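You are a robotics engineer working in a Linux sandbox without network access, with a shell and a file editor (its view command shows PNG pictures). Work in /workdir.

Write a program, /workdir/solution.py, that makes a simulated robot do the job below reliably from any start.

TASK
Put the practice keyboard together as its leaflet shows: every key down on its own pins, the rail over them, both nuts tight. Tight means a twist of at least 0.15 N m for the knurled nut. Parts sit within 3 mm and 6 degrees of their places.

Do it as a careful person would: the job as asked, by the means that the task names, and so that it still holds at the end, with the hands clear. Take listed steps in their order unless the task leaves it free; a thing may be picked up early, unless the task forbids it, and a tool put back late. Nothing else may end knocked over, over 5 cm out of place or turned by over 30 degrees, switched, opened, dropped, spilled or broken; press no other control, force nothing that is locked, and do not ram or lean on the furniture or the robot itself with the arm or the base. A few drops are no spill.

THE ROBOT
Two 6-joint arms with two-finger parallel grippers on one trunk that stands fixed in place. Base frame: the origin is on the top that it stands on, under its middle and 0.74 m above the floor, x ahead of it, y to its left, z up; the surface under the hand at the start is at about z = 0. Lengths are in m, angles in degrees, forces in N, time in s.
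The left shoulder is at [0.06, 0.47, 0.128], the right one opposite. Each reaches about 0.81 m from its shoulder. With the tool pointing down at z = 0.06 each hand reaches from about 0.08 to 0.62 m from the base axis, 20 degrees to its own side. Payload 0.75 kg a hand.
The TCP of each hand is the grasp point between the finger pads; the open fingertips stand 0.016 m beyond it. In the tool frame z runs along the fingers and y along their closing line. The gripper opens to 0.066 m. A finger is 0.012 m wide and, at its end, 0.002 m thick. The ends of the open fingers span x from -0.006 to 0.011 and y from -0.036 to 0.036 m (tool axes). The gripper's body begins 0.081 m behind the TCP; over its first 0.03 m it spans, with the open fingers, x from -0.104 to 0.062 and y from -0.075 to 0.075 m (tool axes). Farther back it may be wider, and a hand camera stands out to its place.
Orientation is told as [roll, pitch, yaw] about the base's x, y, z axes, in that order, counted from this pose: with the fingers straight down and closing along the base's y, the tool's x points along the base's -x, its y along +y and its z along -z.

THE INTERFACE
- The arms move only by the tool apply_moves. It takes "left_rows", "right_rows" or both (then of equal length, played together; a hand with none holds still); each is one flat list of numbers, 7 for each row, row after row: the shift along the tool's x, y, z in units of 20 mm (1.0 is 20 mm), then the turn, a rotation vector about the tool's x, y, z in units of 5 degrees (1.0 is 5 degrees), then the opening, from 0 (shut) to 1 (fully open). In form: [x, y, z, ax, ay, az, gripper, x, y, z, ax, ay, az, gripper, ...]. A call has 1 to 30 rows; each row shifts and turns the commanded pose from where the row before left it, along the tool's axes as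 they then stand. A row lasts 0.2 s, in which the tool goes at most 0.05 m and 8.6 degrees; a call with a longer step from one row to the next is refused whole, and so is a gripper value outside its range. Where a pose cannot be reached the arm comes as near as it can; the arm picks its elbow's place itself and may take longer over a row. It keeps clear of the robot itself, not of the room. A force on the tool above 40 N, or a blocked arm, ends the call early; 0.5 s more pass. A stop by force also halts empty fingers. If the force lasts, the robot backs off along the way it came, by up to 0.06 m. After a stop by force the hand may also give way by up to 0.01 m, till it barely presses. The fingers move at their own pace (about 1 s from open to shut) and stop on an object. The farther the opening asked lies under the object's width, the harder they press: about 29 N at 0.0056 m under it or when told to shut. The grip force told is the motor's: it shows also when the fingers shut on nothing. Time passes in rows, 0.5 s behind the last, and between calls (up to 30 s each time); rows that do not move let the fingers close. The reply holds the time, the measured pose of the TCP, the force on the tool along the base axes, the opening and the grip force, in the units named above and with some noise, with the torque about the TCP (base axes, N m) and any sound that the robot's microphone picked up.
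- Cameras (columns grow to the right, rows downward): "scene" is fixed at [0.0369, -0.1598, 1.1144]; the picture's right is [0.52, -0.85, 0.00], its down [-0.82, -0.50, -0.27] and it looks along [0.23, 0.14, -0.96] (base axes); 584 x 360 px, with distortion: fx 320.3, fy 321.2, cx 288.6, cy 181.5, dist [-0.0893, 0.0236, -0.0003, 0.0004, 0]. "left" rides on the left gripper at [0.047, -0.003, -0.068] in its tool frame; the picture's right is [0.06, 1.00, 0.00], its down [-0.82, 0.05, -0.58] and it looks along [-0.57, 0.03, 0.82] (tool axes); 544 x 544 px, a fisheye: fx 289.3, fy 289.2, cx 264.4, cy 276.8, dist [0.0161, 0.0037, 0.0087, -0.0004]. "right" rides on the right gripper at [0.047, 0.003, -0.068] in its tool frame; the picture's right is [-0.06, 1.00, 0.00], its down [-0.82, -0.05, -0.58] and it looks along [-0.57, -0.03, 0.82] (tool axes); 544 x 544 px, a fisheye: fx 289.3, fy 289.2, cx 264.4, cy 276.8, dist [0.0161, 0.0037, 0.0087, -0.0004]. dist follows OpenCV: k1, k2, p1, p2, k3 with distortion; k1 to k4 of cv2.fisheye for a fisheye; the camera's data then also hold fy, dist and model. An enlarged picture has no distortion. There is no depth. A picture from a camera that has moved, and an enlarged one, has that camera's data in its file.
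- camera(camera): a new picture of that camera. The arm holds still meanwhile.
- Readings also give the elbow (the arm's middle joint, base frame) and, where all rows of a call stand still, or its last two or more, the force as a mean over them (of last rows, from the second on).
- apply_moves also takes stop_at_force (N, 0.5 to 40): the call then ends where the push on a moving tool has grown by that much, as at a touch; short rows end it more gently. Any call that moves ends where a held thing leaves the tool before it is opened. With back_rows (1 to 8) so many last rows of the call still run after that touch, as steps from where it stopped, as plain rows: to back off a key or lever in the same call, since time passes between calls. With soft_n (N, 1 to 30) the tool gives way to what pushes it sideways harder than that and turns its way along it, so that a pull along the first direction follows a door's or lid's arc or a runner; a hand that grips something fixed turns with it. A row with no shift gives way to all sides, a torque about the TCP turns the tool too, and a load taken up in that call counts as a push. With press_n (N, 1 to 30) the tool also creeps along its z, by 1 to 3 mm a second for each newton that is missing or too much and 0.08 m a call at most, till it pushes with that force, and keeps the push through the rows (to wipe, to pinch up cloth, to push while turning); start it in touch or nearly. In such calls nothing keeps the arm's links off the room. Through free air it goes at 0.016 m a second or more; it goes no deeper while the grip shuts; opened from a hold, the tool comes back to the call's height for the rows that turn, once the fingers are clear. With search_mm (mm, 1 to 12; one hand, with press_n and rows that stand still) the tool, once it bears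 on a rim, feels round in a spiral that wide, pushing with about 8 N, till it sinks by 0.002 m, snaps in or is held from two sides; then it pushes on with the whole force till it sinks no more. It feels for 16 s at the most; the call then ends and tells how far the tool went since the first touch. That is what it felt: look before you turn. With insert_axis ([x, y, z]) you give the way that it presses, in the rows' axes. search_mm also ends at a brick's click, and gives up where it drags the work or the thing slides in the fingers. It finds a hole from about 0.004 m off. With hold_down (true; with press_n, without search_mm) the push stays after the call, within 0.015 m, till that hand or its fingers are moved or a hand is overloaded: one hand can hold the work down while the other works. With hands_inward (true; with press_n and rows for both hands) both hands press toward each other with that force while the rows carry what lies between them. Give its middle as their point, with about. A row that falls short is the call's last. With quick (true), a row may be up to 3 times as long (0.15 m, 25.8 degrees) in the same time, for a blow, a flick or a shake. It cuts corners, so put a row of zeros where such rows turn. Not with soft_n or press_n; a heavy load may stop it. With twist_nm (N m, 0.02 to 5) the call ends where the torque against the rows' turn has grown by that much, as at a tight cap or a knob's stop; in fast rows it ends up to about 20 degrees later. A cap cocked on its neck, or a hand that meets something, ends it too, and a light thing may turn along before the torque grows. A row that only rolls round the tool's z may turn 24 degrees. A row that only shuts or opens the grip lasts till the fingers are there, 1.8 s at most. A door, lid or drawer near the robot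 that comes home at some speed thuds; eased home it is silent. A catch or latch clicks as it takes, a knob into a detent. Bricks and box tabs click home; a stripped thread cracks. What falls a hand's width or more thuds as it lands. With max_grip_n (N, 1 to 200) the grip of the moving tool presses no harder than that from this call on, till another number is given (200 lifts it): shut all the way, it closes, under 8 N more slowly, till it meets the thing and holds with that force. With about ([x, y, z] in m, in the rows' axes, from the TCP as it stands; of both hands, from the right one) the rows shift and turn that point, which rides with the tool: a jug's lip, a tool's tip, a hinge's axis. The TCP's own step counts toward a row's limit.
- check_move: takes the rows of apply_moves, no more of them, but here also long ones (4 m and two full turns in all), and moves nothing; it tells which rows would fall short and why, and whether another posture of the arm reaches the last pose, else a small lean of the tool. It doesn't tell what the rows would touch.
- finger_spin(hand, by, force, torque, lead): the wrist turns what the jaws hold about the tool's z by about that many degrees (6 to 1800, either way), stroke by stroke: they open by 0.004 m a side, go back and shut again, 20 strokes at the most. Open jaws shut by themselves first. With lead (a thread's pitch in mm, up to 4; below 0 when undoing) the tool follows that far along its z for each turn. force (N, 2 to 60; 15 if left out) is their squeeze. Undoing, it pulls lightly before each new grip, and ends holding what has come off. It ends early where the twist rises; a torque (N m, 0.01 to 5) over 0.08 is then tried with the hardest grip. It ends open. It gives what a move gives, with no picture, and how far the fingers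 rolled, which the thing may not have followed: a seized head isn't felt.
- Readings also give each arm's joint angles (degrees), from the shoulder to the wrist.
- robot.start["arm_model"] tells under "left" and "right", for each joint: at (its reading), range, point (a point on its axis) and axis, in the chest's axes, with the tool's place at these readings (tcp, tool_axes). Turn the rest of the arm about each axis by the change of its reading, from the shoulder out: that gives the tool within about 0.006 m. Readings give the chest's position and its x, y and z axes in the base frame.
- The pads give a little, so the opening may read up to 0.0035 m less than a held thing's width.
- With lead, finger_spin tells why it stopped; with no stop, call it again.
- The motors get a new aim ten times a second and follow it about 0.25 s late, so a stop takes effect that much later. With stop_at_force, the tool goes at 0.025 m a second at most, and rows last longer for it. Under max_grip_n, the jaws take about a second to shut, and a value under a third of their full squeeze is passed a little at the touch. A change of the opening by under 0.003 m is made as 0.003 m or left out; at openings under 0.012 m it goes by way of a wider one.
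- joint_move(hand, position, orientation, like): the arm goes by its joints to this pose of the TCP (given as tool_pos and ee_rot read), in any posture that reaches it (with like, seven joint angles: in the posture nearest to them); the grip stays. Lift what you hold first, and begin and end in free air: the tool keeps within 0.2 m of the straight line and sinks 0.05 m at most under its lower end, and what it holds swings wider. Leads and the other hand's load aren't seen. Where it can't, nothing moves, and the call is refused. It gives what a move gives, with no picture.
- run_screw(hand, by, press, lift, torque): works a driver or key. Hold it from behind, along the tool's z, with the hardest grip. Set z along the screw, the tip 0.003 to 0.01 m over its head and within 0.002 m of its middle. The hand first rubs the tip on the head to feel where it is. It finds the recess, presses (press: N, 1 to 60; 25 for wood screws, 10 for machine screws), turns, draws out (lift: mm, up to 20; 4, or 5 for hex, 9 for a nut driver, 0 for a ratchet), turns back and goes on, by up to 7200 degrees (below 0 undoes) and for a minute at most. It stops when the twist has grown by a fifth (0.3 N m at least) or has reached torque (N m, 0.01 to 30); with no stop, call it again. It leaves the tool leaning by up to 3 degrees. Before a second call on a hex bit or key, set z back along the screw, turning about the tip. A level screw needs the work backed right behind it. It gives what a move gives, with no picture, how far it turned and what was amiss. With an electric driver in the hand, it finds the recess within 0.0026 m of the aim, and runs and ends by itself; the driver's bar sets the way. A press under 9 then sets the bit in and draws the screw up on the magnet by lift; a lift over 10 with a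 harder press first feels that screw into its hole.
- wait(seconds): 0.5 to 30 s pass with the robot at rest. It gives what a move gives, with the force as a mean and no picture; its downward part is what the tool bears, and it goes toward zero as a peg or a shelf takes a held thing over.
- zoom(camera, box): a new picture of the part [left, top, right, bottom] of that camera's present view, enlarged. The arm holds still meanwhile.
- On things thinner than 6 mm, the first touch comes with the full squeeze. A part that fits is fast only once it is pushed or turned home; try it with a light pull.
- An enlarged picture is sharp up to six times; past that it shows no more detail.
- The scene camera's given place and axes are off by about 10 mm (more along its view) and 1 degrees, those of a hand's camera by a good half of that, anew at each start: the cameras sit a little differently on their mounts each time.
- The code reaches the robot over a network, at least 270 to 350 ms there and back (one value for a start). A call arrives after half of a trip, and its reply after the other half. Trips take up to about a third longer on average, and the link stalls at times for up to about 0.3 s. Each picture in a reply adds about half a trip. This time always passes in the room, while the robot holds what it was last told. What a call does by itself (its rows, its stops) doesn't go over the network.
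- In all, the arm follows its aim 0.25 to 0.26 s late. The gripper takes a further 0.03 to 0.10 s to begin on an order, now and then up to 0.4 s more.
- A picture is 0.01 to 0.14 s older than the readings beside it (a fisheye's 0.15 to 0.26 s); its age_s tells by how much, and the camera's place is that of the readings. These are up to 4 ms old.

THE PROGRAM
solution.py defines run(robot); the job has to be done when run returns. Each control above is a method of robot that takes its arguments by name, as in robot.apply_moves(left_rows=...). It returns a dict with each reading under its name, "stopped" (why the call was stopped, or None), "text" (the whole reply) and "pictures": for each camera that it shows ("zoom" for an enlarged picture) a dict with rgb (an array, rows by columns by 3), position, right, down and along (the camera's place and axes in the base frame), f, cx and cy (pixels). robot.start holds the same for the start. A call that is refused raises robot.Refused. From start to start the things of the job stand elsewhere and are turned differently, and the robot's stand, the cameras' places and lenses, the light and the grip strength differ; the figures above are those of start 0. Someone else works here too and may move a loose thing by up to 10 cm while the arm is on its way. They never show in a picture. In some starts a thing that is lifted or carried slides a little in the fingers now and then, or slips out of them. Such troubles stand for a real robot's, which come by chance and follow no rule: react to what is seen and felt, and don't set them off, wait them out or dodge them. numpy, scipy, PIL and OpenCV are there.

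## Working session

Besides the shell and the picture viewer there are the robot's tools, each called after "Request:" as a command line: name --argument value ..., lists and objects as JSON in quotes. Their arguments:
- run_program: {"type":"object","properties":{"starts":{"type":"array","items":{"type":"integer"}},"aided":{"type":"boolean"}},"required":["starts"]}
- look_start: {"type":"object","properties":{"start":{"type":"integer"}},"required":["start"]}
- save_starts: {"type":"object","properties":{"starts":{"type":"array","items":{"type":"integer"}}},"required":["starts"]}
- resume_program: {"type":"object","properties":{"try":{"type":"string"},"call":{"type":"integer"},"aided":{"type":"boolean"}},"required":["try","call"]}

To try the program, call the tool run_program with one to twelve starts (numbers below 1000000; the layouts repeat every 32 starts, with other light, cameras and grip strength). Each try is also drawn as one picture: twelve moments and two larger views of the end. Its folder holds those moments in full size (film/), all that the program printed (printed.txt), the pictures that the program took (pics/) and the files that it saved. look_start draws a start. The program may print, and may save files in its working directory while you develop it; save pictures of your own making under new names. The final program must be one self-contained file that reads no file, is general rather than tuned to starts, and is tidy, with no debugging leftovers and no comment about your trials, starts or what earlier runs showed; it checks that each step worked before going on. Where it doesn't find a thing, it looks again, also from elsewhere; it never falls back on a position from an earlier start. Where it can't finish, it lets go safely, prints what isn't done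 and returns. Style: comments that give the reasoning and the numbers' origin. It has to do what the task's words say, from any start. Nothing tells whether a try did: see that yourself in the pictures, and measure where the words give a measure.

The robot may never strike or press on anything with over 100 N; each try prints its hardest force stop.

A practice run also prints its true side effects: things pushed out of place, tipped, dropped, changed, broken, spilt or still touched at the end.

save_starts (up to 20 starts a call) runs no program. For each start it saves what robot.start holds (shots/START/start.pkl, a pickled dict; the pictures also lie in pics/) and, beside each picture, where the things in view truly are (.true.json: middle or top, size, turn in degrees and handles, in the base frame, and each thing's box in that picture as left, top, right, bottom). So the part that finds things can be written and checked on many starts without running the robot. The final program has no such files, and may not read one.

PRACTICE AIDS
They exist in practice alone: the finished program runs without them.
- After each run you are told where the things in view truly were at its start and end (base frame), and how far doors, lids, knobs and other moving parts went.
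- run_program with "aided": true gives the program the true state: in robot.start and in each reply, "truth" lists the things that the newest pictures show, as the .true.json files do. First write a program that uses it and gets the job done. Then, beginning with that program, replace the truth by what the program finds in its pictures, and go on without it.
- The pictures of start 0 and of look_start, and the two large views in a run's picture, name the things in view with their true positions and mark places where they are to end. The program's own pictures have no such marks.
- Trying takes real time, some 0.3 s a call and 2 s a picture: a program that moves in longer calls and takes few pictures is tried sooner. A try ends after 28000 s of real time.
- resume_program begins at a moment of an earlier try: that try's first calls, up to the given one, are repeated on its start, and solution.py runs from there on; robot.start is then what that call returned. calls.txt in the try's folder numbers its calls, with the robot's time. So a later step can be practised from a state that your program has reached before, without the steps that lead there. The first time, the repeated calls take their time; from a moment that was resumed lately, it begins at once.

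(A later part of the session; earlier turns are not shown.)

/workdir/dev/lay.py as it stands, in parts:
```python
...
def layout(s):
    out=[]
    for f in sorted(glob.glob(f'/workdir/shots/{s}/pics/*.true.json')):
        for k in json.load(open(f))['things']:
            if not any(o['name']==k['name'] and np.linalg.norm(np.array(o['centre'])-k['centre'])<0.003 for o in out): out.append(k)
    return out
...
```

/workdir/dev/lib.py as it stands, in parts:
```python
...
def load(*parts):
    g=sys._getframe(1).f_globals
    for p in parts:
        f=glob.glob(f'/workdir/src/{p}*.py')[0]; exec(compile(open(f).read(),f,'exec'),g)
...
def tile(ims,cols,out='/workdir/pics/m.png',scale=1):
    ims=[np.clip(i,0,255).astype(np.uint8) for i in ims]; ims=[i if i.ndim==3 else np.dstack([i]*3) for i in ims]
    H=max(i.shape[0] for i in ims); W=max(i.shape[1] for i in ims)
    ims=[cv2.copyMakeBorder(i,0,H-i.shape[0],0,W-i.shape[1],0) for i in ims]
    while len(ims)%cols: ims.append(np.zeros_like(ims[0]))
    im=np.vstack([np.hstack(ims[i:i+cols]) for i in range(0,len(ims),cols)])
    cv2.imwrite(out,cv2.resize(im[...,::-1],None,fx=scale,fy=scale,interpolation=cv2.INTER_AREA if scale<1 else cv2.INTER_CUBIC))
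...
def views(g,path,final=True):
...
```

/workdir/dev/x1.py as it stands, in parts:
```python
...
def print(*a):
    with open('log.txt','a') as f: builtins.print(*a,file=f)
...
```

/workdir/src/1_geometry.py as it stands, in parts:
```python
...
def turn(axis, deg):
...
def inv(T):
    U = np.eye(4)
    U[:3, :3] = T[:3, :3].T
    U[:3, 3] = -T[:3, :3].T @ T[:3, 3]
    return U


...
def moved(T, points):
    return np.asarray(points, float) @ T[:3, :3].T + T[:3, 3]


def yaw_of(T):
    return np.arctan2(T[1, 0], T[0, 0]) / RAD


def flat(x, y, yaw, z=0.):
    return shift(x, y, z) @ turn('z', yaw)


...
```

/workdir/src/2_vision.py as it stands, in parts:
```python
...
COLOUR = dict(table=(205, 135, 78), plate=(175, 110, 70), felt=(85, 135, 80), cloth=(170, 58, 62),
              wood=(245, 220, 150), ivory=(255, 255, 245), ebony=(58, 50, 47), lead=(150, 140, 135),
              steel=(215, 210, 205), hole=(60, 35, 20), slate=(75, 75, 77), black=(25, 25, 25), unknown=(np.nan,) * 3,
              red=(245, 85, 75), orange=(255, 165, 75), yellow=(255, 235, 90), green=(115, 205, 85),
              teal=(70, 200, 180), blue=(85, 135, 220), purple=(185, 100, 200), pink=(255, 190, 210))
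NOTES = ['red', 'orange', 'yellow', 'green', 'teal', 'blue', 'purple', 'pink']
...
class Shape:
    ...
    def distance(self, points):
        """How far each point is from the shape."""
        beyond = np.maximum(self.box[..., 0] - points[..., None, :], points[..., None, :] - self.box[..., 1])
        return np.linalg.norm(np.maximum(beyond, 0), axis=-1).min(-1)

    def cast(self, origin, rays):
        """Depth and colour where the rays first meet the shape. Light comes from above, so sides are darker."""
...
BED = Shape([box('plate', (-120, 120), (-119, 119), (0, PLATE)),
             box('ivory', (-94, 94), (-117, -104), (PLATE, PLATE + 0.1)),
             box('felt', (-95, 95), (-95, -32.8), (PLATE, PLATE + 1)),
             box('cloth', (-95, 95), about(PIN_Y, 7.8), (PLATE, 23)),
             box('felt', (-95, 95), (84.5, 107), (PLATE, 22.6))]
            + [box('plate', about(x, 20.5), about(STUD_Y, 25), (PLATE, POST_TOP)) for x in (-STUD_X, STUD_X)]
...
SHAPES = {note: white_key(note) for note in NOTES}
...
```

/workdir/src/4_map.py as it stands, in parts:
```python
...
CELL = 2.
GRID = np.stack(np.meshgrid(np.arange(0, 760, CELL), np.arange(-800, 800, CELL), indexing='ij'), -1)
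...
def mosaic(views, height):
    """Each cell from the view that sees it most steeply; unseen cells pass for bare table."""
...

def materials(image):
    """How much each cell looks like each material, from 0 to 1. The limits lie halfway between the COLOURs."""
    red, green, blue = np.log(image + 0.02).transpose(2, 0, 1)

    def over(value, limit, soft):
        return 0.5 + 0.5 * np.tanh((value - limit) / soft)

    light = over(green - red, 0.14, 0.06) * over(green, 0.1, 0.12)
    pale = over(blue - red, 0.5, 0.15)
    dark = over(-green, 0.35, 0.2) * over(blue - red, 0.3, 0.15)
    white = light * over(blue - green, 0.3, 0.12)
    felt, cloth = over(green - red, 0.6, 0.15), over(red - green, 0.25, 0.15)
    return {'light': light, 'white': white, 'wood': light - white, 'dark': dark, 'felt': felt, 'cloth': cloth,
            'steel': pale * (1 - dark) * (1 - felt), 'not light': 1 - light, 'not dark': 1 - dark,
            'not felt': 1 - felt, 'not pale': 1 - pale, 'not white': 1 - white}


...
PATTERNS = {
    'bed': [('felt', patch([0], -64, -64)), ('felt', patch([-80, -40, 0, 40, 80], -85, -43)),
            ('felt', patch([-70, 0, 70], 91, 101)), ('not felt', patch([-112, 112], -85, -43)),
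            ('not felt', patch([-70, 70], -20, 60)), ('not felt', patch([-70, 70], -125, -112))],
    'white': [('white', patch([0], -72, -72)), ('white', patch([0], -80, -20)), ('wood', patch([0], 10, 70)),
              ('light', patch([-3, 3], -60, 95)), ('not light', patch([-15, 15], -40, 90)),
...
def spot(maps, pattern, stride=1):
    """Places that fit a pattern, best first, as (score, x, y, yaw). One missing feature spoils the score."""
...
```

```bash
cd /workdir && for s in 1 3 13 18 4; do echo == $s; grep -E "TRY|rub|RESULT" runs/015_start$s/log.txt | sed -e "s/\] \[[^]]*\] \[('key sto', /] /" -e "s/('knurled', //" | awk '/TRY/{n=0; print} /rub/{if ($NF!="" && n<7) printf "%s %s %s %s %s %s |", $3,$4,$5,$6,$7,""; n++} /RESULT/{print "\n" $0}' | cut -c1-260; done; grep -E "TRY|search|RESULT|off" runs/015_start11/log.txt | tail -7 | cut -c1-250
```

```text
== 1
 TRY 0 [-0.  0.  0.] [ 0.7  1.1 25.1]
0 [-0.29 0.57 22.36] [0.242,  |0 [-0.21 0.3 11.29] [0.243,  |0 [-0.32 0.25 2.33] [0.243,  |
 RESULT rail 0 0 True 9.7
 TRY 1 [-0.92 -0.22  0.28] [-0.18  1.12 24.83]
0 [ 0.03 2.27 24.81]  |1 [ 0.89 0.65 24.52]  |2 [ 1.61 2.33 24.59]  |3 [ 2.52 0.92 24.57]  |4 [-1.56 -0.1 22.19] [0.242,  |0 [-1.52 -0.02 17.9 ]  |0 [-1.91 0.01 11.11] [0.243,  |
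 RESULT rail 0 1 True 26.1
 TRY 2 [-1.12  0.24 -0.28] [-0.25  0.16 17.85]
0 [-0.36 -0.14 13.49] [0.242,  |0 [-0.25 0.38 9.73] [0.242,  |0 [-0.21 0.08 4.94] [0.242,  |
 RESULT rail 0 2 True 10.2
 TRY 3 [ 0.08 -0.37  0.16] [-0.3  -1.68 19.89]
0 [-0.37 0. 15.71] [0.242,  |0 [-0.25 -0.23 11.03] [0.242,  |0 [ 0.05 -0.22 6.87]  |
 RESULT rail 0 3 True 9.8
 TRY 4 [-0. -0.  0.] [-0.64  1.42 25.33]
0 [-0.38 0.23 21.79] [0.243,  |0 [ 0.04 -0.01 17.83]  |0 [-0.11 0.09 12.6 ]  |0 [0.03 0.9 8.06] [0.242,  |
 RESULT rail 0 4 True 13.0
 TRY 0 [-0.  0.  0.] [-1.49 -0.15 12.63]
0 [-2.78 -0.33 7.68] [9.3,  |
 RESULT nut 0 0 True 3.2
== 3
 TRY 0 [ 0. -0. -0.] [-0.32  0.16 19.83]
0 [ 1.42 -0.61 15.43]  |0 [ 1.55 -1.07 10.01]  |0 [ 1.61 -1.34 5.41]  |
 RESULT rail 0 0 True 9.8
 TRY 1 [-0.54 -0.41 -0.27] [-0.13 -0.15 21.77]
0 [-0.1 -1.5 16.46] [0.355,  |0 [-0.07 -0.96 12.86] [0.355,  |0 [ 0.11 -1.45 8.95]  |
 RESULT rail 0 1 True 9.7
 TRY 2 [2.27 0.81 0.09] [ 3.19  1.42 25.03]
0 [ 4.66 1.42 25.22]  |1 [ 6.05 1.01 25.11]  |2 [ 6.2 0.8 25.11]  |3 [ 6.97 0.68 25.21]  |4 [ 2.05 1.32 17.63]  |0 [ 2.7 -0.18 12.42]  |0 [ 2.75 -0.01 6.62]  |
 RESULT rail 0 2 True 22.8
 TRY 3 [-1.15 -1.37  0.  ] [ 0.06 -1.45 24.59]
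0 [-1.64 -1.54 18.39] [0.356,  |0 [-1.09 -1.48 13.38] [0.356,  |0 [-0.9 -1.66 8.48] [0.356,  |
 RESULT rail 0 3 True 9.8
 TRY 4 [ 0. -0.  0.] [ 0.28 -0.91 24.49]
0 [ 0.04 -1.32 20.69]  |0 [ 0.12 -1.55 16.59]  |0 [ 0.1 -1.56 13.38]  |0 [ 0.08 -1.46 9.48]  |0 [-0.11 -0.93 5.88] [0.357,  |
 RESULT rail 0 4 True 16.3
== 13
 TRY 0 [-0.  0.  0.] [-0.61 -0.66 18.36]
0 [ 0.27 0.32 14.8  |0 [ 0.41 -0.22 10.45]  |0 [ 0.46 -0.41 4.96]  |
 RESULT rail 0 0 True 9.7
 TRY 1 [-0.79  0.31 -0.21] [-0.48 -0.99 18.05]
0 [-0.01 0.85 14.35] [0.353,  |0 [-0.06 0.72 9.2 ]  |0 [0.35 0.65 5.97] [0.353,  |
 RESULT rail 0 1 True 9.7
 TRY 2 [-2.12 -0.79  0.13] [-1.79 -1.24 19.53]
0 [-0.3 0.07 14.62] [0.352,  |0 [ 0.25 -0.62 11.27]  |0 [0.21 1.03 6.44] [0.353,  |
 RESULT rail 0 2 True 9.7
 TRY 3 [ 1.09  1.34 -0.22] [ 3.02  1.69 24.96]
0 [ 4.08 3.68 25.1  |1 [ 3.99 2.26 25.1  |2 [ 0.48 3.55 21.5  |0 [ 0.22 3.24 18.81]  |0 [ 0.52 4.47 15.28]  |0 [ 0.67 3.94 12.54]  |0 [ 0.8 4.16 12.52]  |
 RESULT rail 0 3 True 39.4
 TRY 4 [0. 0. 0.] [ 0.83 -1.12 20.69]
0 [ 2.05 0.1 16.88]  |0 [ 2.4 -0.22 12.76]  |0 [ 2.47 -0.35 8.54]  |
 RESULT rail 0 4 True 9.7
 TRY 0 [ 0. -0. -0.] [ 1.26 -0.27 12.75]
0 [ 1.33 -0.52 12.76]  |1 [0.51 0.58 9.15] [-4.0,  |
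 RESULT nut 0 0 True 6.5
 TRY 0 [ 0.  0. -0.] [-1.23  0.39 12.6 ]
0 [ 0.01 1.23 11.71]  |1 [0.72 0.86 9. ]  |
 RESULT nut 0 0 True 6.6
== 18
 TRY 0 [ 0. -0. -0.] [ 0.03  0.1  20.53]
0 [ 1.6 -1.3 13.94]  |0 [ 1.56 -1.49 7.73]  |
 RESULT rail 0 0 True 6.4
 TRY 1 [ 1.48  0.48 -0.15] [ 0.87 -0.82 20.28]
0 [ 1.45 -1.43 13.12]  |0 [ 1.31 -1.24 9.21]  |0 [ 1.45 -1.3 2.81]  |
 RESULT rail 0 1 True 9.6
 TRY 2 [-1.78  0.27 -0.07] [-1.71  0.54 21.1 ]
0 [-0.68 -1.4 12.76] [0.316,  |0 [-0.49 -1.17 6.92] [0.316,  |
 RESULT rail 0 2 True 6.5
 TRY 3 [ 1.54 -0.26 -0.11] [ 0.78  0.52 23.65]
0 [ 1.5 -1.34 17.95]  |0 [ 1.42 -1.31 10.68]  |0 [ 1.19 -1.48 6.02]  |
 RESULT rail 0 3 True 9.6
 TRY 4 [-0. -0. -0.] [-1.45 -0.99 22.96]
0 [-0.24 -1.63 16.57] [0.316,  |0 [-0.54 -1.65 9.95] [0.316,  |0 [-0.53 -1.54 3.11] [0.316,  |
 RESULT rail 0 4 True 9.6
 TRY 0 [-0.  0.  0.] [0.62 1.14 5.88]
0 [-0.08 1.09 2.81] [6.3,  |
 RESULT nut 0 0 True 3.2
== 4
 TRY 0 [-0. -0.  0.] [-0.16  0.57 20.56]
0 [-0.41 0.14 14.7 ]  |0 [-0.32 0.12 9.72] [0.345,  |0 [-0.08 0.71 5.05] [0.345,  |
 RESULT rail 0 0 True 9.6
 TRY 1 [ 1.07 -0.47 -0.14] [ 0.83 -1.12 25.34]
0 [ 4.85 0.21 25.33]  |1 [ 0.06 0.77 21.88]  |0 [-0.03 1. 16.14] [0.345,  |0 [ 0.37 0.94 11.39]  |0 [0.48 0.82 5.77] [0.345,  |
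 RESULT rail 0 1 True 15.9
 TRY 2 [-0.2   0.58 -0.28] [-0.69 -0.01 19.2 ]
0 [-0.04 0.16 16.2 ]  |0 [ 0.65 0.84 13.5  |0 [0.76 0.32 8.9 ]  |
 RESULT rail 0 2 True 9.6
 TRY 3 [-0.75 -0.53  0.22] [-1.65 -1.   17.61]
0 [ 0.27 -1.01 14.93]  |0 [ 0.09 -0.52 11.2  |0 [0.36 0.29 8.01] [0.345,  |
 RESULT rail 0 3 True 9.5
 TRY 4 [-0. -0.  0.] [ 1.75 -0.54 25.6 ]
0 [-0.01 -0.02 23.46] [0.345,  |0 [ 0.73 -0.61 19.77]  |0 [ 0.79 0.75 16.41]  |0 [ 0.6 0.55 12.8  |0 [0.88 0.93 9.12] [0.346,  |0 [1. 0.91 7.81] [0.346,  |
 RESULT rail 0 4 True 19.1
 TRY 0 [0. 0. 0.] [ 0.76 -0.42 11.95]
0 [0.02 0.11 8.2 ]  |
 RESULT nut 0 0 True 3.2
  off [ 1.64  3.14 -1.28 -0.29 -0.12  0.35] [('key bed', [0.299, -0.237, 0.038], 0, -3.0), ('key sto', [0.3, -0.205, 0.055], 2, -3.0)]
  off [  3.13 -25.21  45.59  -0.47   0.21  -0.61] [('key bed', [0.299, -0.237, 0.038], 0, -3.0), ('knurled', [0.194, -0.227, 0.116], 1, -3.0)]
  off [ 1.03  0.87 20.33  0.3  -0.52 -0.23] [('key bed', [0.299, -0.237, 0.038], 0, -3.0), ('knurled', [0.192, -0.201, 0.091], 1, -3.0)]
 TRY 0 [-0.  0. -0.] [0.81 0.82 8.55]
   search 0 [ 0.91 -7.95  1.37] 453.0 None ["right joints allow a turn about the tool's z of: [100.0, -240.0]", 'the right tool went since the first touch: [-0.0003, -0.0089, -0.0025]'] [('knurled', [0.192, -0.209, 0.074], 0, -3.0)]
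 RESULT nut 1 0 True 17.7
  off [ 4.14 -4.42  1.48  0.79 -5.78  0.23] [('key bed', [0.299, -0.242, 0.038], 0, -1.0), ('knurled', [0.192, -0.209, 0.074], 0, -3.0)]
```

```bash
cd /workdir && cat >> dev/lib.py <<'E'
def true_pose(g,k):
    n=k['name'].split()[0]; c=np.array(k['centre'])*1000; T=g['flat'](c[0],c[1],k['yaw'])
    if n in g['NOTES']: return n,T@g['shift'](g['PIN_X'][n]-g['HEAD_X'][n],6)
    if n=='sharp': return n,T@g['shift'](0,-20)
    if n=='knurled': return 'nut',T
    if 'bed' in k['name']: return 'bed',T
    if 'rail' in k['name']: return 'rail',T@g['turn']('z',90)
    return None,T
E
cat > dev/d3.py <<'E'
import sys; sys.path.insert(0,'dev')
from lib import *
from lay import layout
load(1,2,3,4,5,6,7)
for r in sorted(glob.glob('runs/01[45]_start*')):
    try: A,V=views(globals(),r)
    except Exception as e: continue
    if len(V)<30: continue
    s=int(r.split('start')[1]); L=[true_pose(globals(),k) for k in layout(s%32)]
    t0=time.time(); M=materials(mosaic(V[:12],16)); o=r[5:]+' '
    for fam in ('white','sharp','rail','nut'):
        C=spot(M,PATTERNS[fam]); tr=[T for n,T in L if n==fam or (fam=='white' and n in NOTES)]
        good=[];bad=[]
        for c in C:
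            ok=[T for T in tr if np.hypot(*(T[:2,3]-c[1:3]))<16 and (fam in('nut','rail') or abs((yaw_of(T)-c[3]+180)%360-180)<8)]
            (good if ok else bad).append(c)
        o+=f"| {fam} {len(good)}/{len(tr)} min {min([c[0] for c in good],default=0):.2f} bad {len(bad)} "+(f"{bad[0][0]:.2f}@{bad[0][1]:.0f},{bad[0][2]:.0f} " if bad else '')
    print(o,'%.0fs'%(time.time()-t0))
E
python3 dev/d3.py
```

```text
014_start0 | white 8/8 min 0.38 bad 123 0.75@269,255 | sharp 5/5 min 0.27 bad 90 0.49@313,208 | rail 1/1 min 0.22 bad 14 0.23@76,472 | nut 1/1 min 0.90 bad 226 0.84@460,-251  19s
014_start12 | white 8/8 min 0.45 bad 82 0.75@306,-478 | sharp 5/5 min 0.67 bad 67 0.44@349,236 | rail 1/1 min 0.26 bad 10 0.26@86,-470 | nut 1/1 min 0.86 bad 198 0.88@473,-361  17s
014_start5 | white 8/8 min 0.30 bad 82 0.67@274,-242 | sharp 6/5 min 0.44 bad 74 0.53@173,-282 | rail 1/1 min 0.26 bad 9 0.23@92,468 | nut 1/1 min 0.76 bad 159 0.79@443,-435  18s
014_start6 | white 8/8 min 0.33 bad 33 0.59@188,-168 | sharp 5/5 min 0.74 bad 98 0.45@323,-364 | rail 1/1 min 0.15 bad 10 0.25@86,-464 | nut 1/1 min 0.67 bad 169 0.71@231,745  13s
014_start7 | white 9/8 min 0.40 bad 54 0.69@278,-484 | sharp 6/5 min 0.43 bad 55 0.45@329,238 | rail 1/1 min 0.24 bad 10 0.27@106,480 | nut 1/1 min 0.76 bad 137 0.83@545,-381  16s
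014_start9 | white 8/8 min 0.42 bad 108 0.75@255,152 | sharp 6/5 min 0.32 bad 95 0.52@383,-326 | rail 2/1 min 0.17 bad 12 0.28@216,-660 | nut 1/1 min 0.83 bad 207 0.76@318,-284  17s
015_start1 | white 8/8 min 0.33 bad 91 0.72@290,-164 | sharp 5/5 min 0.54 bad 71 0.47@355,-210 | rail 0/1 min 0.00 bad 8 0.28@104,-466 | nut 1/1 min 0.68 bad 206 0.76@581,-269  16s
015_start11 | white 9/8 min 0.39 bad 68 0.71@302,-402 | sharp 5/5 min 0.56 bad 43 0.44@301,-438 | rail 0/1 min 0.00 bad 6 0.24@92,-466 | nut 1/1 min 0.80 bad 158 0.76@221,653  16s
015_start12 | white 9/8 min 0.18 bad 80 0.70@228,-302 | sharp 5/5 min 0.66 bad 58 0.48@325,90 | rail 1/1 min 0.26 bad 9 0.26@88,-470 | nut 1/1 min 0.86 bad 194 0.89@473,-361  16s
015_start13 | white 8/8 min 0.28 bad 36 0.74@300,142 | sharp 6/5 min 0.47 bad 74 0.45@391,-483 | rail 0/1 min 0.00 bad 13 0.29@216,-664 | nut 1/1 min 0.63 bad 137 0.77@247,-288  10s
015_start14 | white 8/8 min 0.36 bad 38 0.58@298,232 | sharp 5/5 min 0.59 bad 95 0.49@371,-498 | rail 0/1 min 0.00 bad 15 0.39@214,-666 | nut 1/1 min 0.77 bad 158 0.78@464,-244  12s
015_start16 | white 8/8 min 0.23 bad 59 0.75@258,-396 | sharp 5/5 min 0.50 bad 32 0.50@427,-492 | rail 1/1 min 0.10 bad 6 0.27@98,-468 | nut 1/1 min 0.83 bad 201 0.86@223,651  16s
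015_start18 | white 7/8 min 0.41 bad 123 0.71@277,147 | sharp 4/5 min 0.20 bad 53 0.42@229,82 | rail 1/1 min 0.31 bad 3 0.28@106,478 | nut 1/1 min 0.90 bad 233 0.91@468,-360  21s
015_start2 | white 7/8 min 0.12 bad 113 0.70@294,-46 | sharp 4/5 min 0.16 bad 45 0.51@303,-6 | rail 2/1 min 0.18 bad 7 0.24@100,472 | nut 1/1 min 0.66 bad 211 0.81@595,-545  18s
015_start28 | white 8/8 min 0.42 bad 80 0.73@310,-196 | sharp 6/5 min 0.33 bad 88 0.41@283,376 | rail 1/1 min 0.36 bad 17 0.26@212,-662 | nut 1/1 min 0.84 bad 161 0.82@417,-307  16s
015_start3 | white 8/8 min 0.23 bad 57 0.75@308,-192 | sharp 5/5 min 0.66 bad 86 0.45@307,-242 | rail 1/1 min 0.11 bad 15 0.31@206,-662 | nut 1/1 min 0.76 bad 148 0.74@467,-284  13s
015_start4 | white 8/8 min 0.43 bad 70 0.66@252,-198 | sharp 5/5 min 0.63 bad 89 0.45@331,-236 | rail 1/1 min 0.20 bad 10 0.31@206,-656 | nut 1/1 min 0.80 bad 179 0.82@539,-345  14s
015_start8 | white 7/8 min 0.42 bad 50 0.79@308,-190 | sharp 7/5 min 0.20 bad 61 0.39@301,196 | rail 1/1 min 0.54 bad 16 0.29@214,-660 | nut 1/1 min 0.87 bad 143 0.88@497,-302  10s
```

```bash
cd /workdir && cat > dev/d4.py <<'E'
import sys; sys.path.insert(0,'dev')
from lib import *
load(1,2,3,4,5,6,7)
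import os
D={}
for r in sorted(glob.glob('runs/01[45]_start*')):
    try: A,V=views(globals(),r)
    except Exception as e: continue
    if len(V)<30: continue
    D[r[5:]]=mosaic(V[:12],16)
pickle.dump(D,open('dev/mos.pkl','wb'))
E
python3 dev/d4.py; cat > dev/d5.py <<'E'
import sys; sys.path.insert(0,'dev')
from lib import *
D=pickle.load(open('dev/mos.pkl','rb')); ims=[]
for k in sys.argv[1:]:
    m=D[k][::-1,::-1][50:340,130:780]; L=np.log(m+0.02)
    ims+=[m*[150,100,58],np.dstack([(L[...,1]-L[...,0])*400+50,(L[...,2]-L[...,0])*200+50,(L[...,2]-L[...,0])*200+50])]
tile(ims,2,scale=1.3)
E
python3 dev/d5.py 015_start2 015_start8 015_start18 015_start11
```

```text
(no output)
```

View /workdir/pics/m.png

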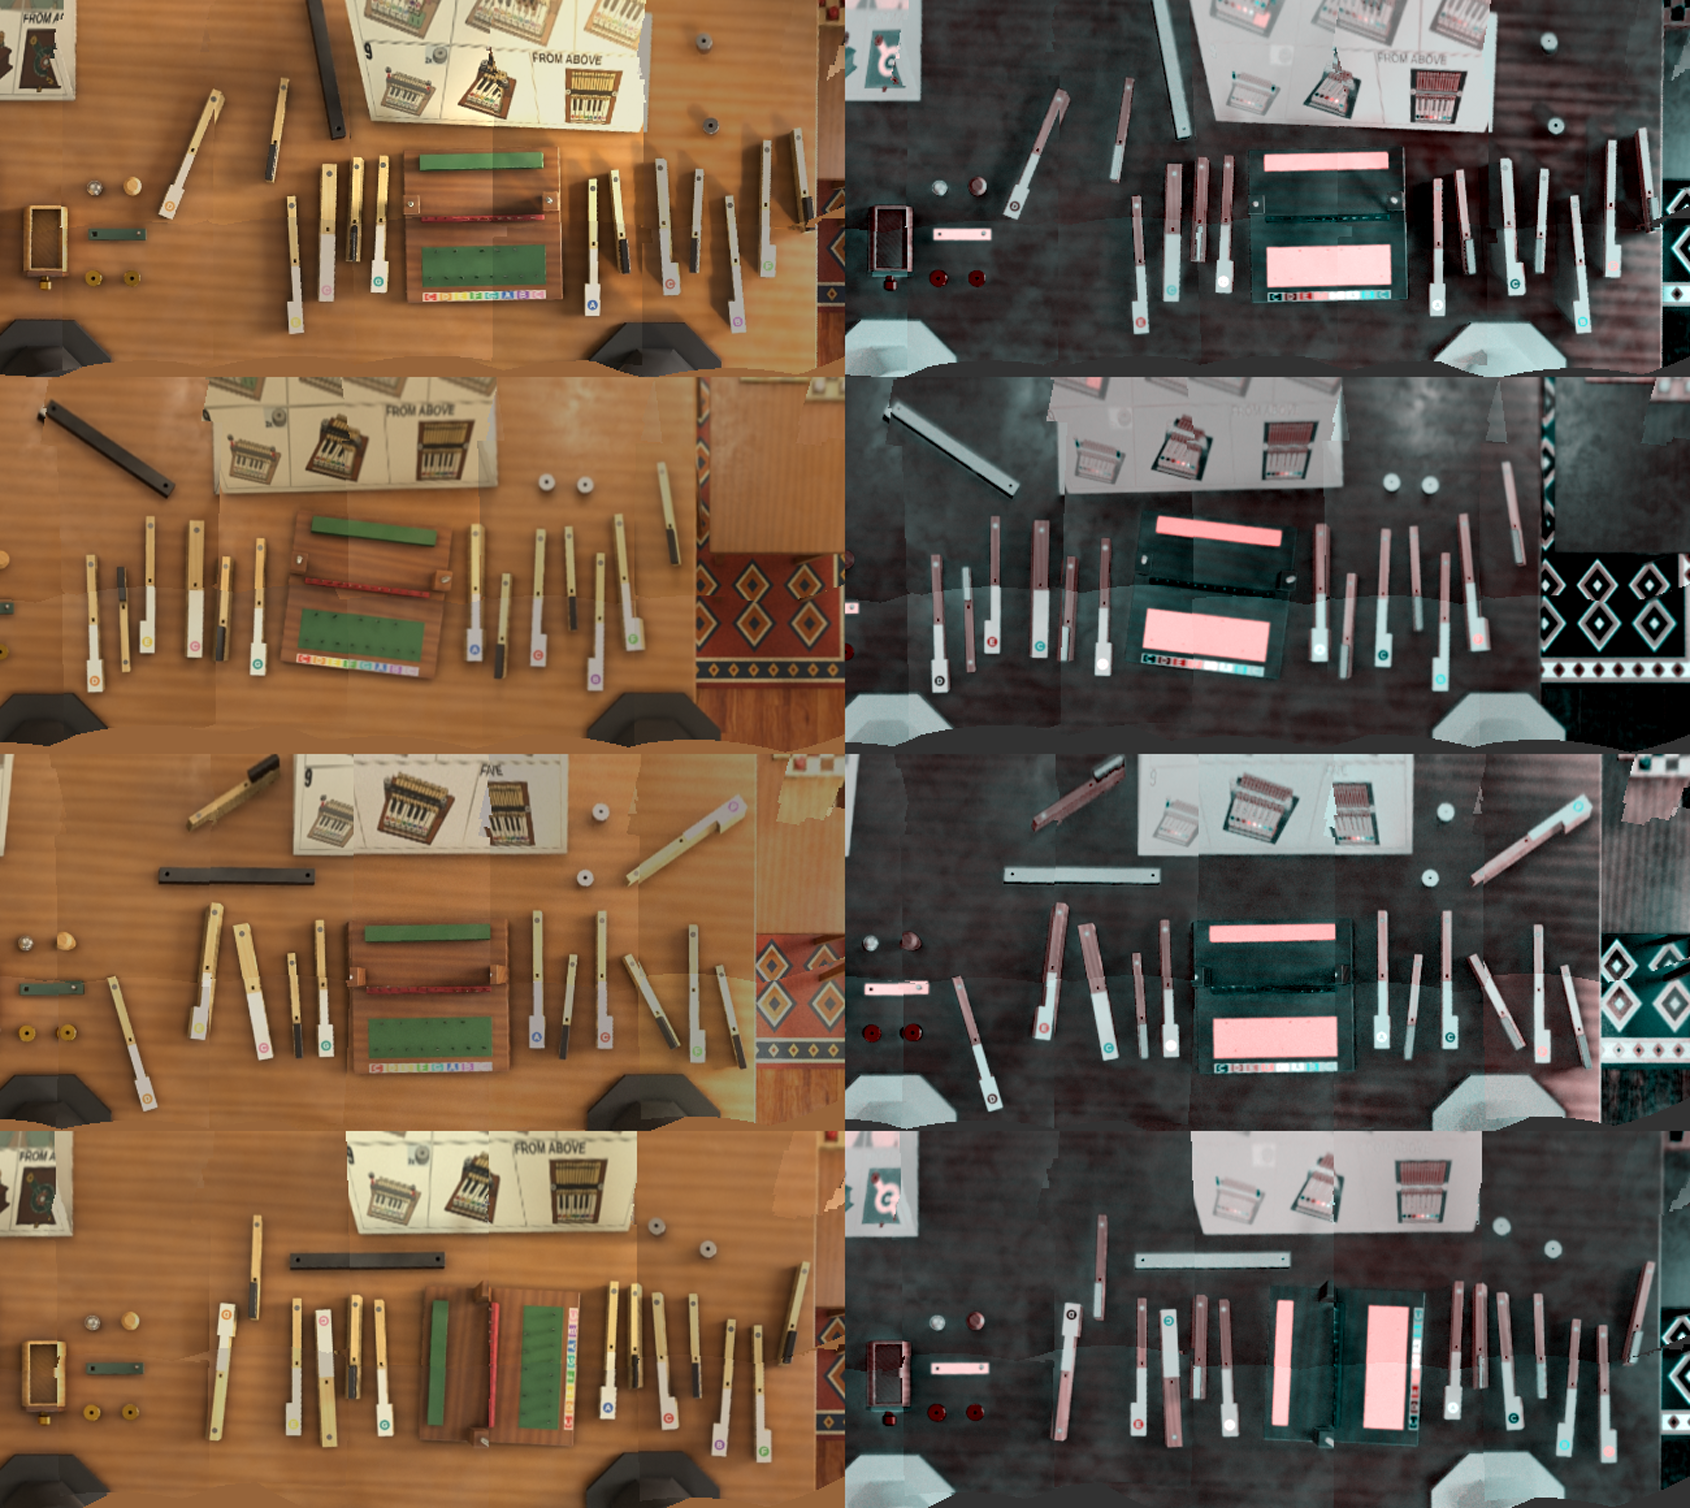

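```bash
cd /workdir && cp src/4_map.py dev/4_map_old.py && python3 - <<'E'
s=open('src/4_map.py').read()
s=s[:s.index('def materials(image):')]+'''def tint(relative):
    """Two colour ratios, which shadows leave alone, and a little of the brightness. Bare table gives zeros."""
    red, green, blue = np.moveaxis(np.log(relative + 0.02), -1, 0)
    return np.dstack([2 * (green - red), blue - red, 0.4 * green]).astype(np.float32)


def template(shape, lie):
    """A lying shape's tint from above with a rim of table, and where the first cell is in the shape's place."""
    low, high = np.sort(moved(lie, shape.bounds), axis=0)[:, :2]
    rim = 10
    x, y = (np.arange(a - rim, b + rim + 1, CELL) for a, b in zip(low, high))
    eye = np.array([0.01, 0.01, 5000])
    rays = np.stack(np.meshgrid(x, y, 0, indexing='ij'), -1).reshape(-1, 3) - eye
    depth, colour = shape.cast(moved(inv(lie), eye), rays / eye[2] @ lie[:3, :3])
    colour = np.where(np.isfinite(depth)[:, None], colour / COLOUR['table'], 1)
    return cv2.blur(tint(colour.reshape(len(x), len(y), 3)), (2, 2)), np.array([x[0], y[0]]) - CELL / 2


def matches(image, shape, lie=np.eye(4), count=1, step=4):
    """Where a shape that lies like this best matches a mosaic: (correlation, pose), the best first."""
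    pattern, corner = template(shape, lie)
    seen = np.argwhere((image != 1).any(2))
    outline = cv2.convexHull(seen.astype(np.int32))[:, 0] * CELL + GRID[0, 0]
    # A little noise keeps the faint grain of the table from matching anything.
    image = tint(image) + np.random.default_rng(0).normal(0, 0.06, image.shape).astype(np.float32)
    found = []
    for yaw in range(0, 360, step):
        R = turn('z', yaw)[:2, :2]
        low, high = (outline @ R).min(0) - 30, (outline @ R).max(0) + 30
        size = np.maximum((high - low) / CELL, pattern.shape[:2]).astype(int)
        warp = np.c_[R[::-1, ::-1], ((R @ low - GRID[0, 0]) / CELL)[::-1]]
        turned = cv2.warpAffine(image, warp, tuple(size[::-1]), flags=cv2.INTER_LINEAR | cv2.WARP_INVERSE_MAP,
                                borderMode=cv2.BORDER_REPLICATE)
        score = cv2.matchTemplate(turned, pattern, cv2.TM_CCOEFF_NORMED)
        peaks = np.argwhere((score == cv2.dilate(score, np.ones((9, 9)))) & (score > 0.35))
        found += [(score[tuple(cell)], flat(*R @ (low + CELL * cell - corner), yaw) @ lie) for cell in peaks]
    best, middle = [], shape.bounds.mean(0)
    for score, T in sorted(found, key=lambda match: -match[0]):
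        if len(best) < count and all(shape.distance(moved(inv(U) @ T, middle)) > 6 for _, U in best):
            best.append((score, T))
    return best
'''
open('src/4_map.py','w').write(s)
E
cat > dev/d3.py <<'E'
import sys; sys.path.insert(0,'dev')
from lib import *
from lay import layout
load(1,2,3,4,5,6,7)
D=pickle.load(open('dev/mos.pkl','rb'))
for r,m in list(D.items())[int(sys.argv[1])::2]:
    s=int(r.split('start')[1]); L=[true_pose(globals(),k) for k in layout(s%32)]
    t0=time.time(); o=r+' '
    for fam,sh,n,step in (('bed',BED,2,4),('white',SHAPES['orange'],14,4),('sharp',SHAPES['sharp'],9,4),('rail',SHAPES['rail'],3,4),('nut',SHAPES['nut'],5,360)):
        C=matches(m,sh,count=n,step=step); tr=[T for n,T in L if n==fam or (fam=='white' and n in NOTES)]
        good=[];bad=[]
        for c,U in C:
            ok=[T for T in tr if np.hypot(*(T[:2,3]-U[:2,3]))<20 and (fam in('nut','rail') or abs(yaw_of(inv(T)@U))<8)]
            (good if ok else bad).append((c,*U[:2,3]))
        o+=f"| {fam} {len(good)}/{len(tr)} {min([c[0] for c in good],default=0):.2f} bad "+' '.join(f"{b[0]:.2f}@{b[1]:.0f},{b[2]:.0f}" for b in bad[:1+(fam=='nut')])+' '
    print(o,'%.0fs'%(time.time()-t0),flush=True)
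E
export OMP_NUM_THREADS=1; python3 dev/d3.py 0 > /tmp/a & python3 dev/d3.py 1 >/tmp/b; wait; cat /tmp/a /tmp/b
```

```text
014_start0 | bed 2/1 0.91 bad  | white 8/8 0.73 bad 0.69@301,-239 | sharp 5/5 0.75 bad 0.73@289,-390 | rail 1/1 0.85 bad 0.70@276,255 | nut 1/1 0.90 bad 0.91@462,-250 0.75@360,598  23s
014_start5 | bed 2/1 0.92 bad  | white 8/8 0.67 bad 0.66@216,-283 | sharp 5/5 0.82 bad 0.67@514,-429 | rail 1/1 0.86 bad 0.64@270,15 | nut 1/1 0.90 bad 0.84@444,-434 0.73@320,546  24s
014_start7 | bed 2/1 0.90 bad  | white 8/8 0.70 bad 0.65@357,-331 | sharp 5/5 0.69 bad 0.64@412,-531 | rail 1/1 0.86 bad 0.66@317,-9 | nut 1/1 0.86 bad 0.88@228,748 0.85@546,-380  25s
015_start1 | bed 2/1 0.92 bad  | white 8/8 0.74 bad 0.63@358,-213 | sharp 5/5 0.75 bad 0.68@425,-396 | rail 1/1 0.79 bad 0.68@230,-103 | nut 1/1 0.91 bad 0.88@582,-268 0.73@360,602  24s
015_start12 | bed 2/1 0.91 bad  | white 8/8 0.71 bad 0.67@334,-438 | sharp 5/5 0.79 bad 0.69@310,-523 | rail 1/1 0.81 bad 0.67@414,-110 | nut 1/1 0.90 bad 0.89@474,-362 0.89@228,748  22s
015_start14 | bed 2/1 0.88 bad  | white 8/8 0.71 bad 0.63@328,-498 | sharp 5/5 0.77 bad 0.63@307,282 | rail 1/1 0.79 bad 0.61@424,-15 | nut 1/1 0.88 bad 0.89@466,-244 0.69@208,126  20s
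015_start18 | bed 2/1 0.89 bad  | white 8/8 0.69 bad 0.64@277,85 | sharp 4/5 0.70 bad 0.71@177,-157 | rail 1/1 0.87 bad 0.70@533,-525 | nut 1/1 0.88 bad 0.90@468,-362 0.88@226,750  19s
015_start28 | bed 2/1 0.89 bad  | white 8/8 0.70 bad 0.67@358,-478 | sharp 5/5 0.63 bad 0.64@343,-386 | rail 1/1 0.91 bad 0.66@315,80 | nut 1/1 0.92 bad 0.91@418,-306 0.75@360,596  20s
015_start4 | bed 2/1 0.88 bad  | white 8/8 0.72 bad 0.66@365,-491 | sharp 5/5 0.77 bad 0.68@236,156 | rail 1/1 0.79 bad 0.65@292,240 | nut 1/1 0.83 bad 0.87@540,-344 0.72@370,532  21s
014_start12 | bed 2/1 0.92 bad  | white 8/8 0.70 bad 0.67@334,-438 | sharp 5/5 0.77 bad 0.70@264,-534 | rail 1/1 0.81 bad 0.68@414,-110 | nut 1/1 0.91 bad 0.89@228,748 0.89@474,-362  22s
014_start6 | bed 2/1 0.92 bad  | white 7/8 0.70 bad 0.73@326,40 | sharp 5/5 0.76 bad 0.72@192,-191 | rail 1/1 0.68 bad 0.68@395,-125 | nut 1/1 0.90 bad 0.88@480,-372 0.87@230,746  24s
014_start9 | bed 2/1 0.91 bad  | white 8/8 0.69 bad 0.66@349,-243 | sharp 5/5 0.76 bad 0.71@274,296 | rail 1/1 0.84 bad 0.74@306,254 | nut 1/1 0.85 bad 0.73@368,536 0.71@366,600  25s
015_start11 | bed 2/1 0.91 bad  | white 8/8 0.73 bad 0.65@322,-531 | sharp 5/5 0.69 bad 0.67@306,-627 | rail 1/1 0.89 bad 0.67@290,-132 | nut 1/1 0.90 bad 0.87@512,-470 0.87@222,654  24s
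015_start13 | bed 2/1 0.88 bad  | white 8/8 0.72 bad 0.67@569,276 | sharp 5/5 0.79 bad 0.66@428,442 | rail 1/1 0.79 bad 0.63@415,5 | nut 1/1 0.76 bad 0.87@480,-130 0.71@364,596  23s
015_start16 | bed 2/1 0.90 bad  | white 8/8 0.73 bad 0.68@341,-442 | sharp 5/5 0.75 bad 0.73@292,-593 | rail 1/1 0.74 bad 0.65@238,-652 | nut 1/1 0.87 bad 0.89@224,652 0.88@472,-382  20s
015_start2 | bed 2/1 0.88 bad  | white 8/8 0.70 bad 0.68@311,-534 | sharp 4/5 0.69 bad 0.73@299,-588 | rail 1/1 0.90 bad 0.65@323,-485 | nut 1/1 0.87 bad 0.89@596,-544 0.85@228,652  21s
015_start3 | bed 2/1 0.90 bad  | white 8/8 0.70 bad 0.67@368,-492 | sharp 5/5 0.73 bad 0.67@314,-390 | rail 1/1 0.82 bad 0.62@420,-19 | nut 1/1 0.84 bad 0.87@468,-284 0.78@368,596  20s
015_start8 | bed 2/1 0.89 bad  | white 8/8 0.72 bad 0.67@343,-340 | sharp 5/5 0.74 bad 0.70@327,-291 | rail 1/1 0.73 bad 0.64@425,-15 | nut 1/1 0.87 bad 0.89@498,-302 0.72@376,598  20s
```

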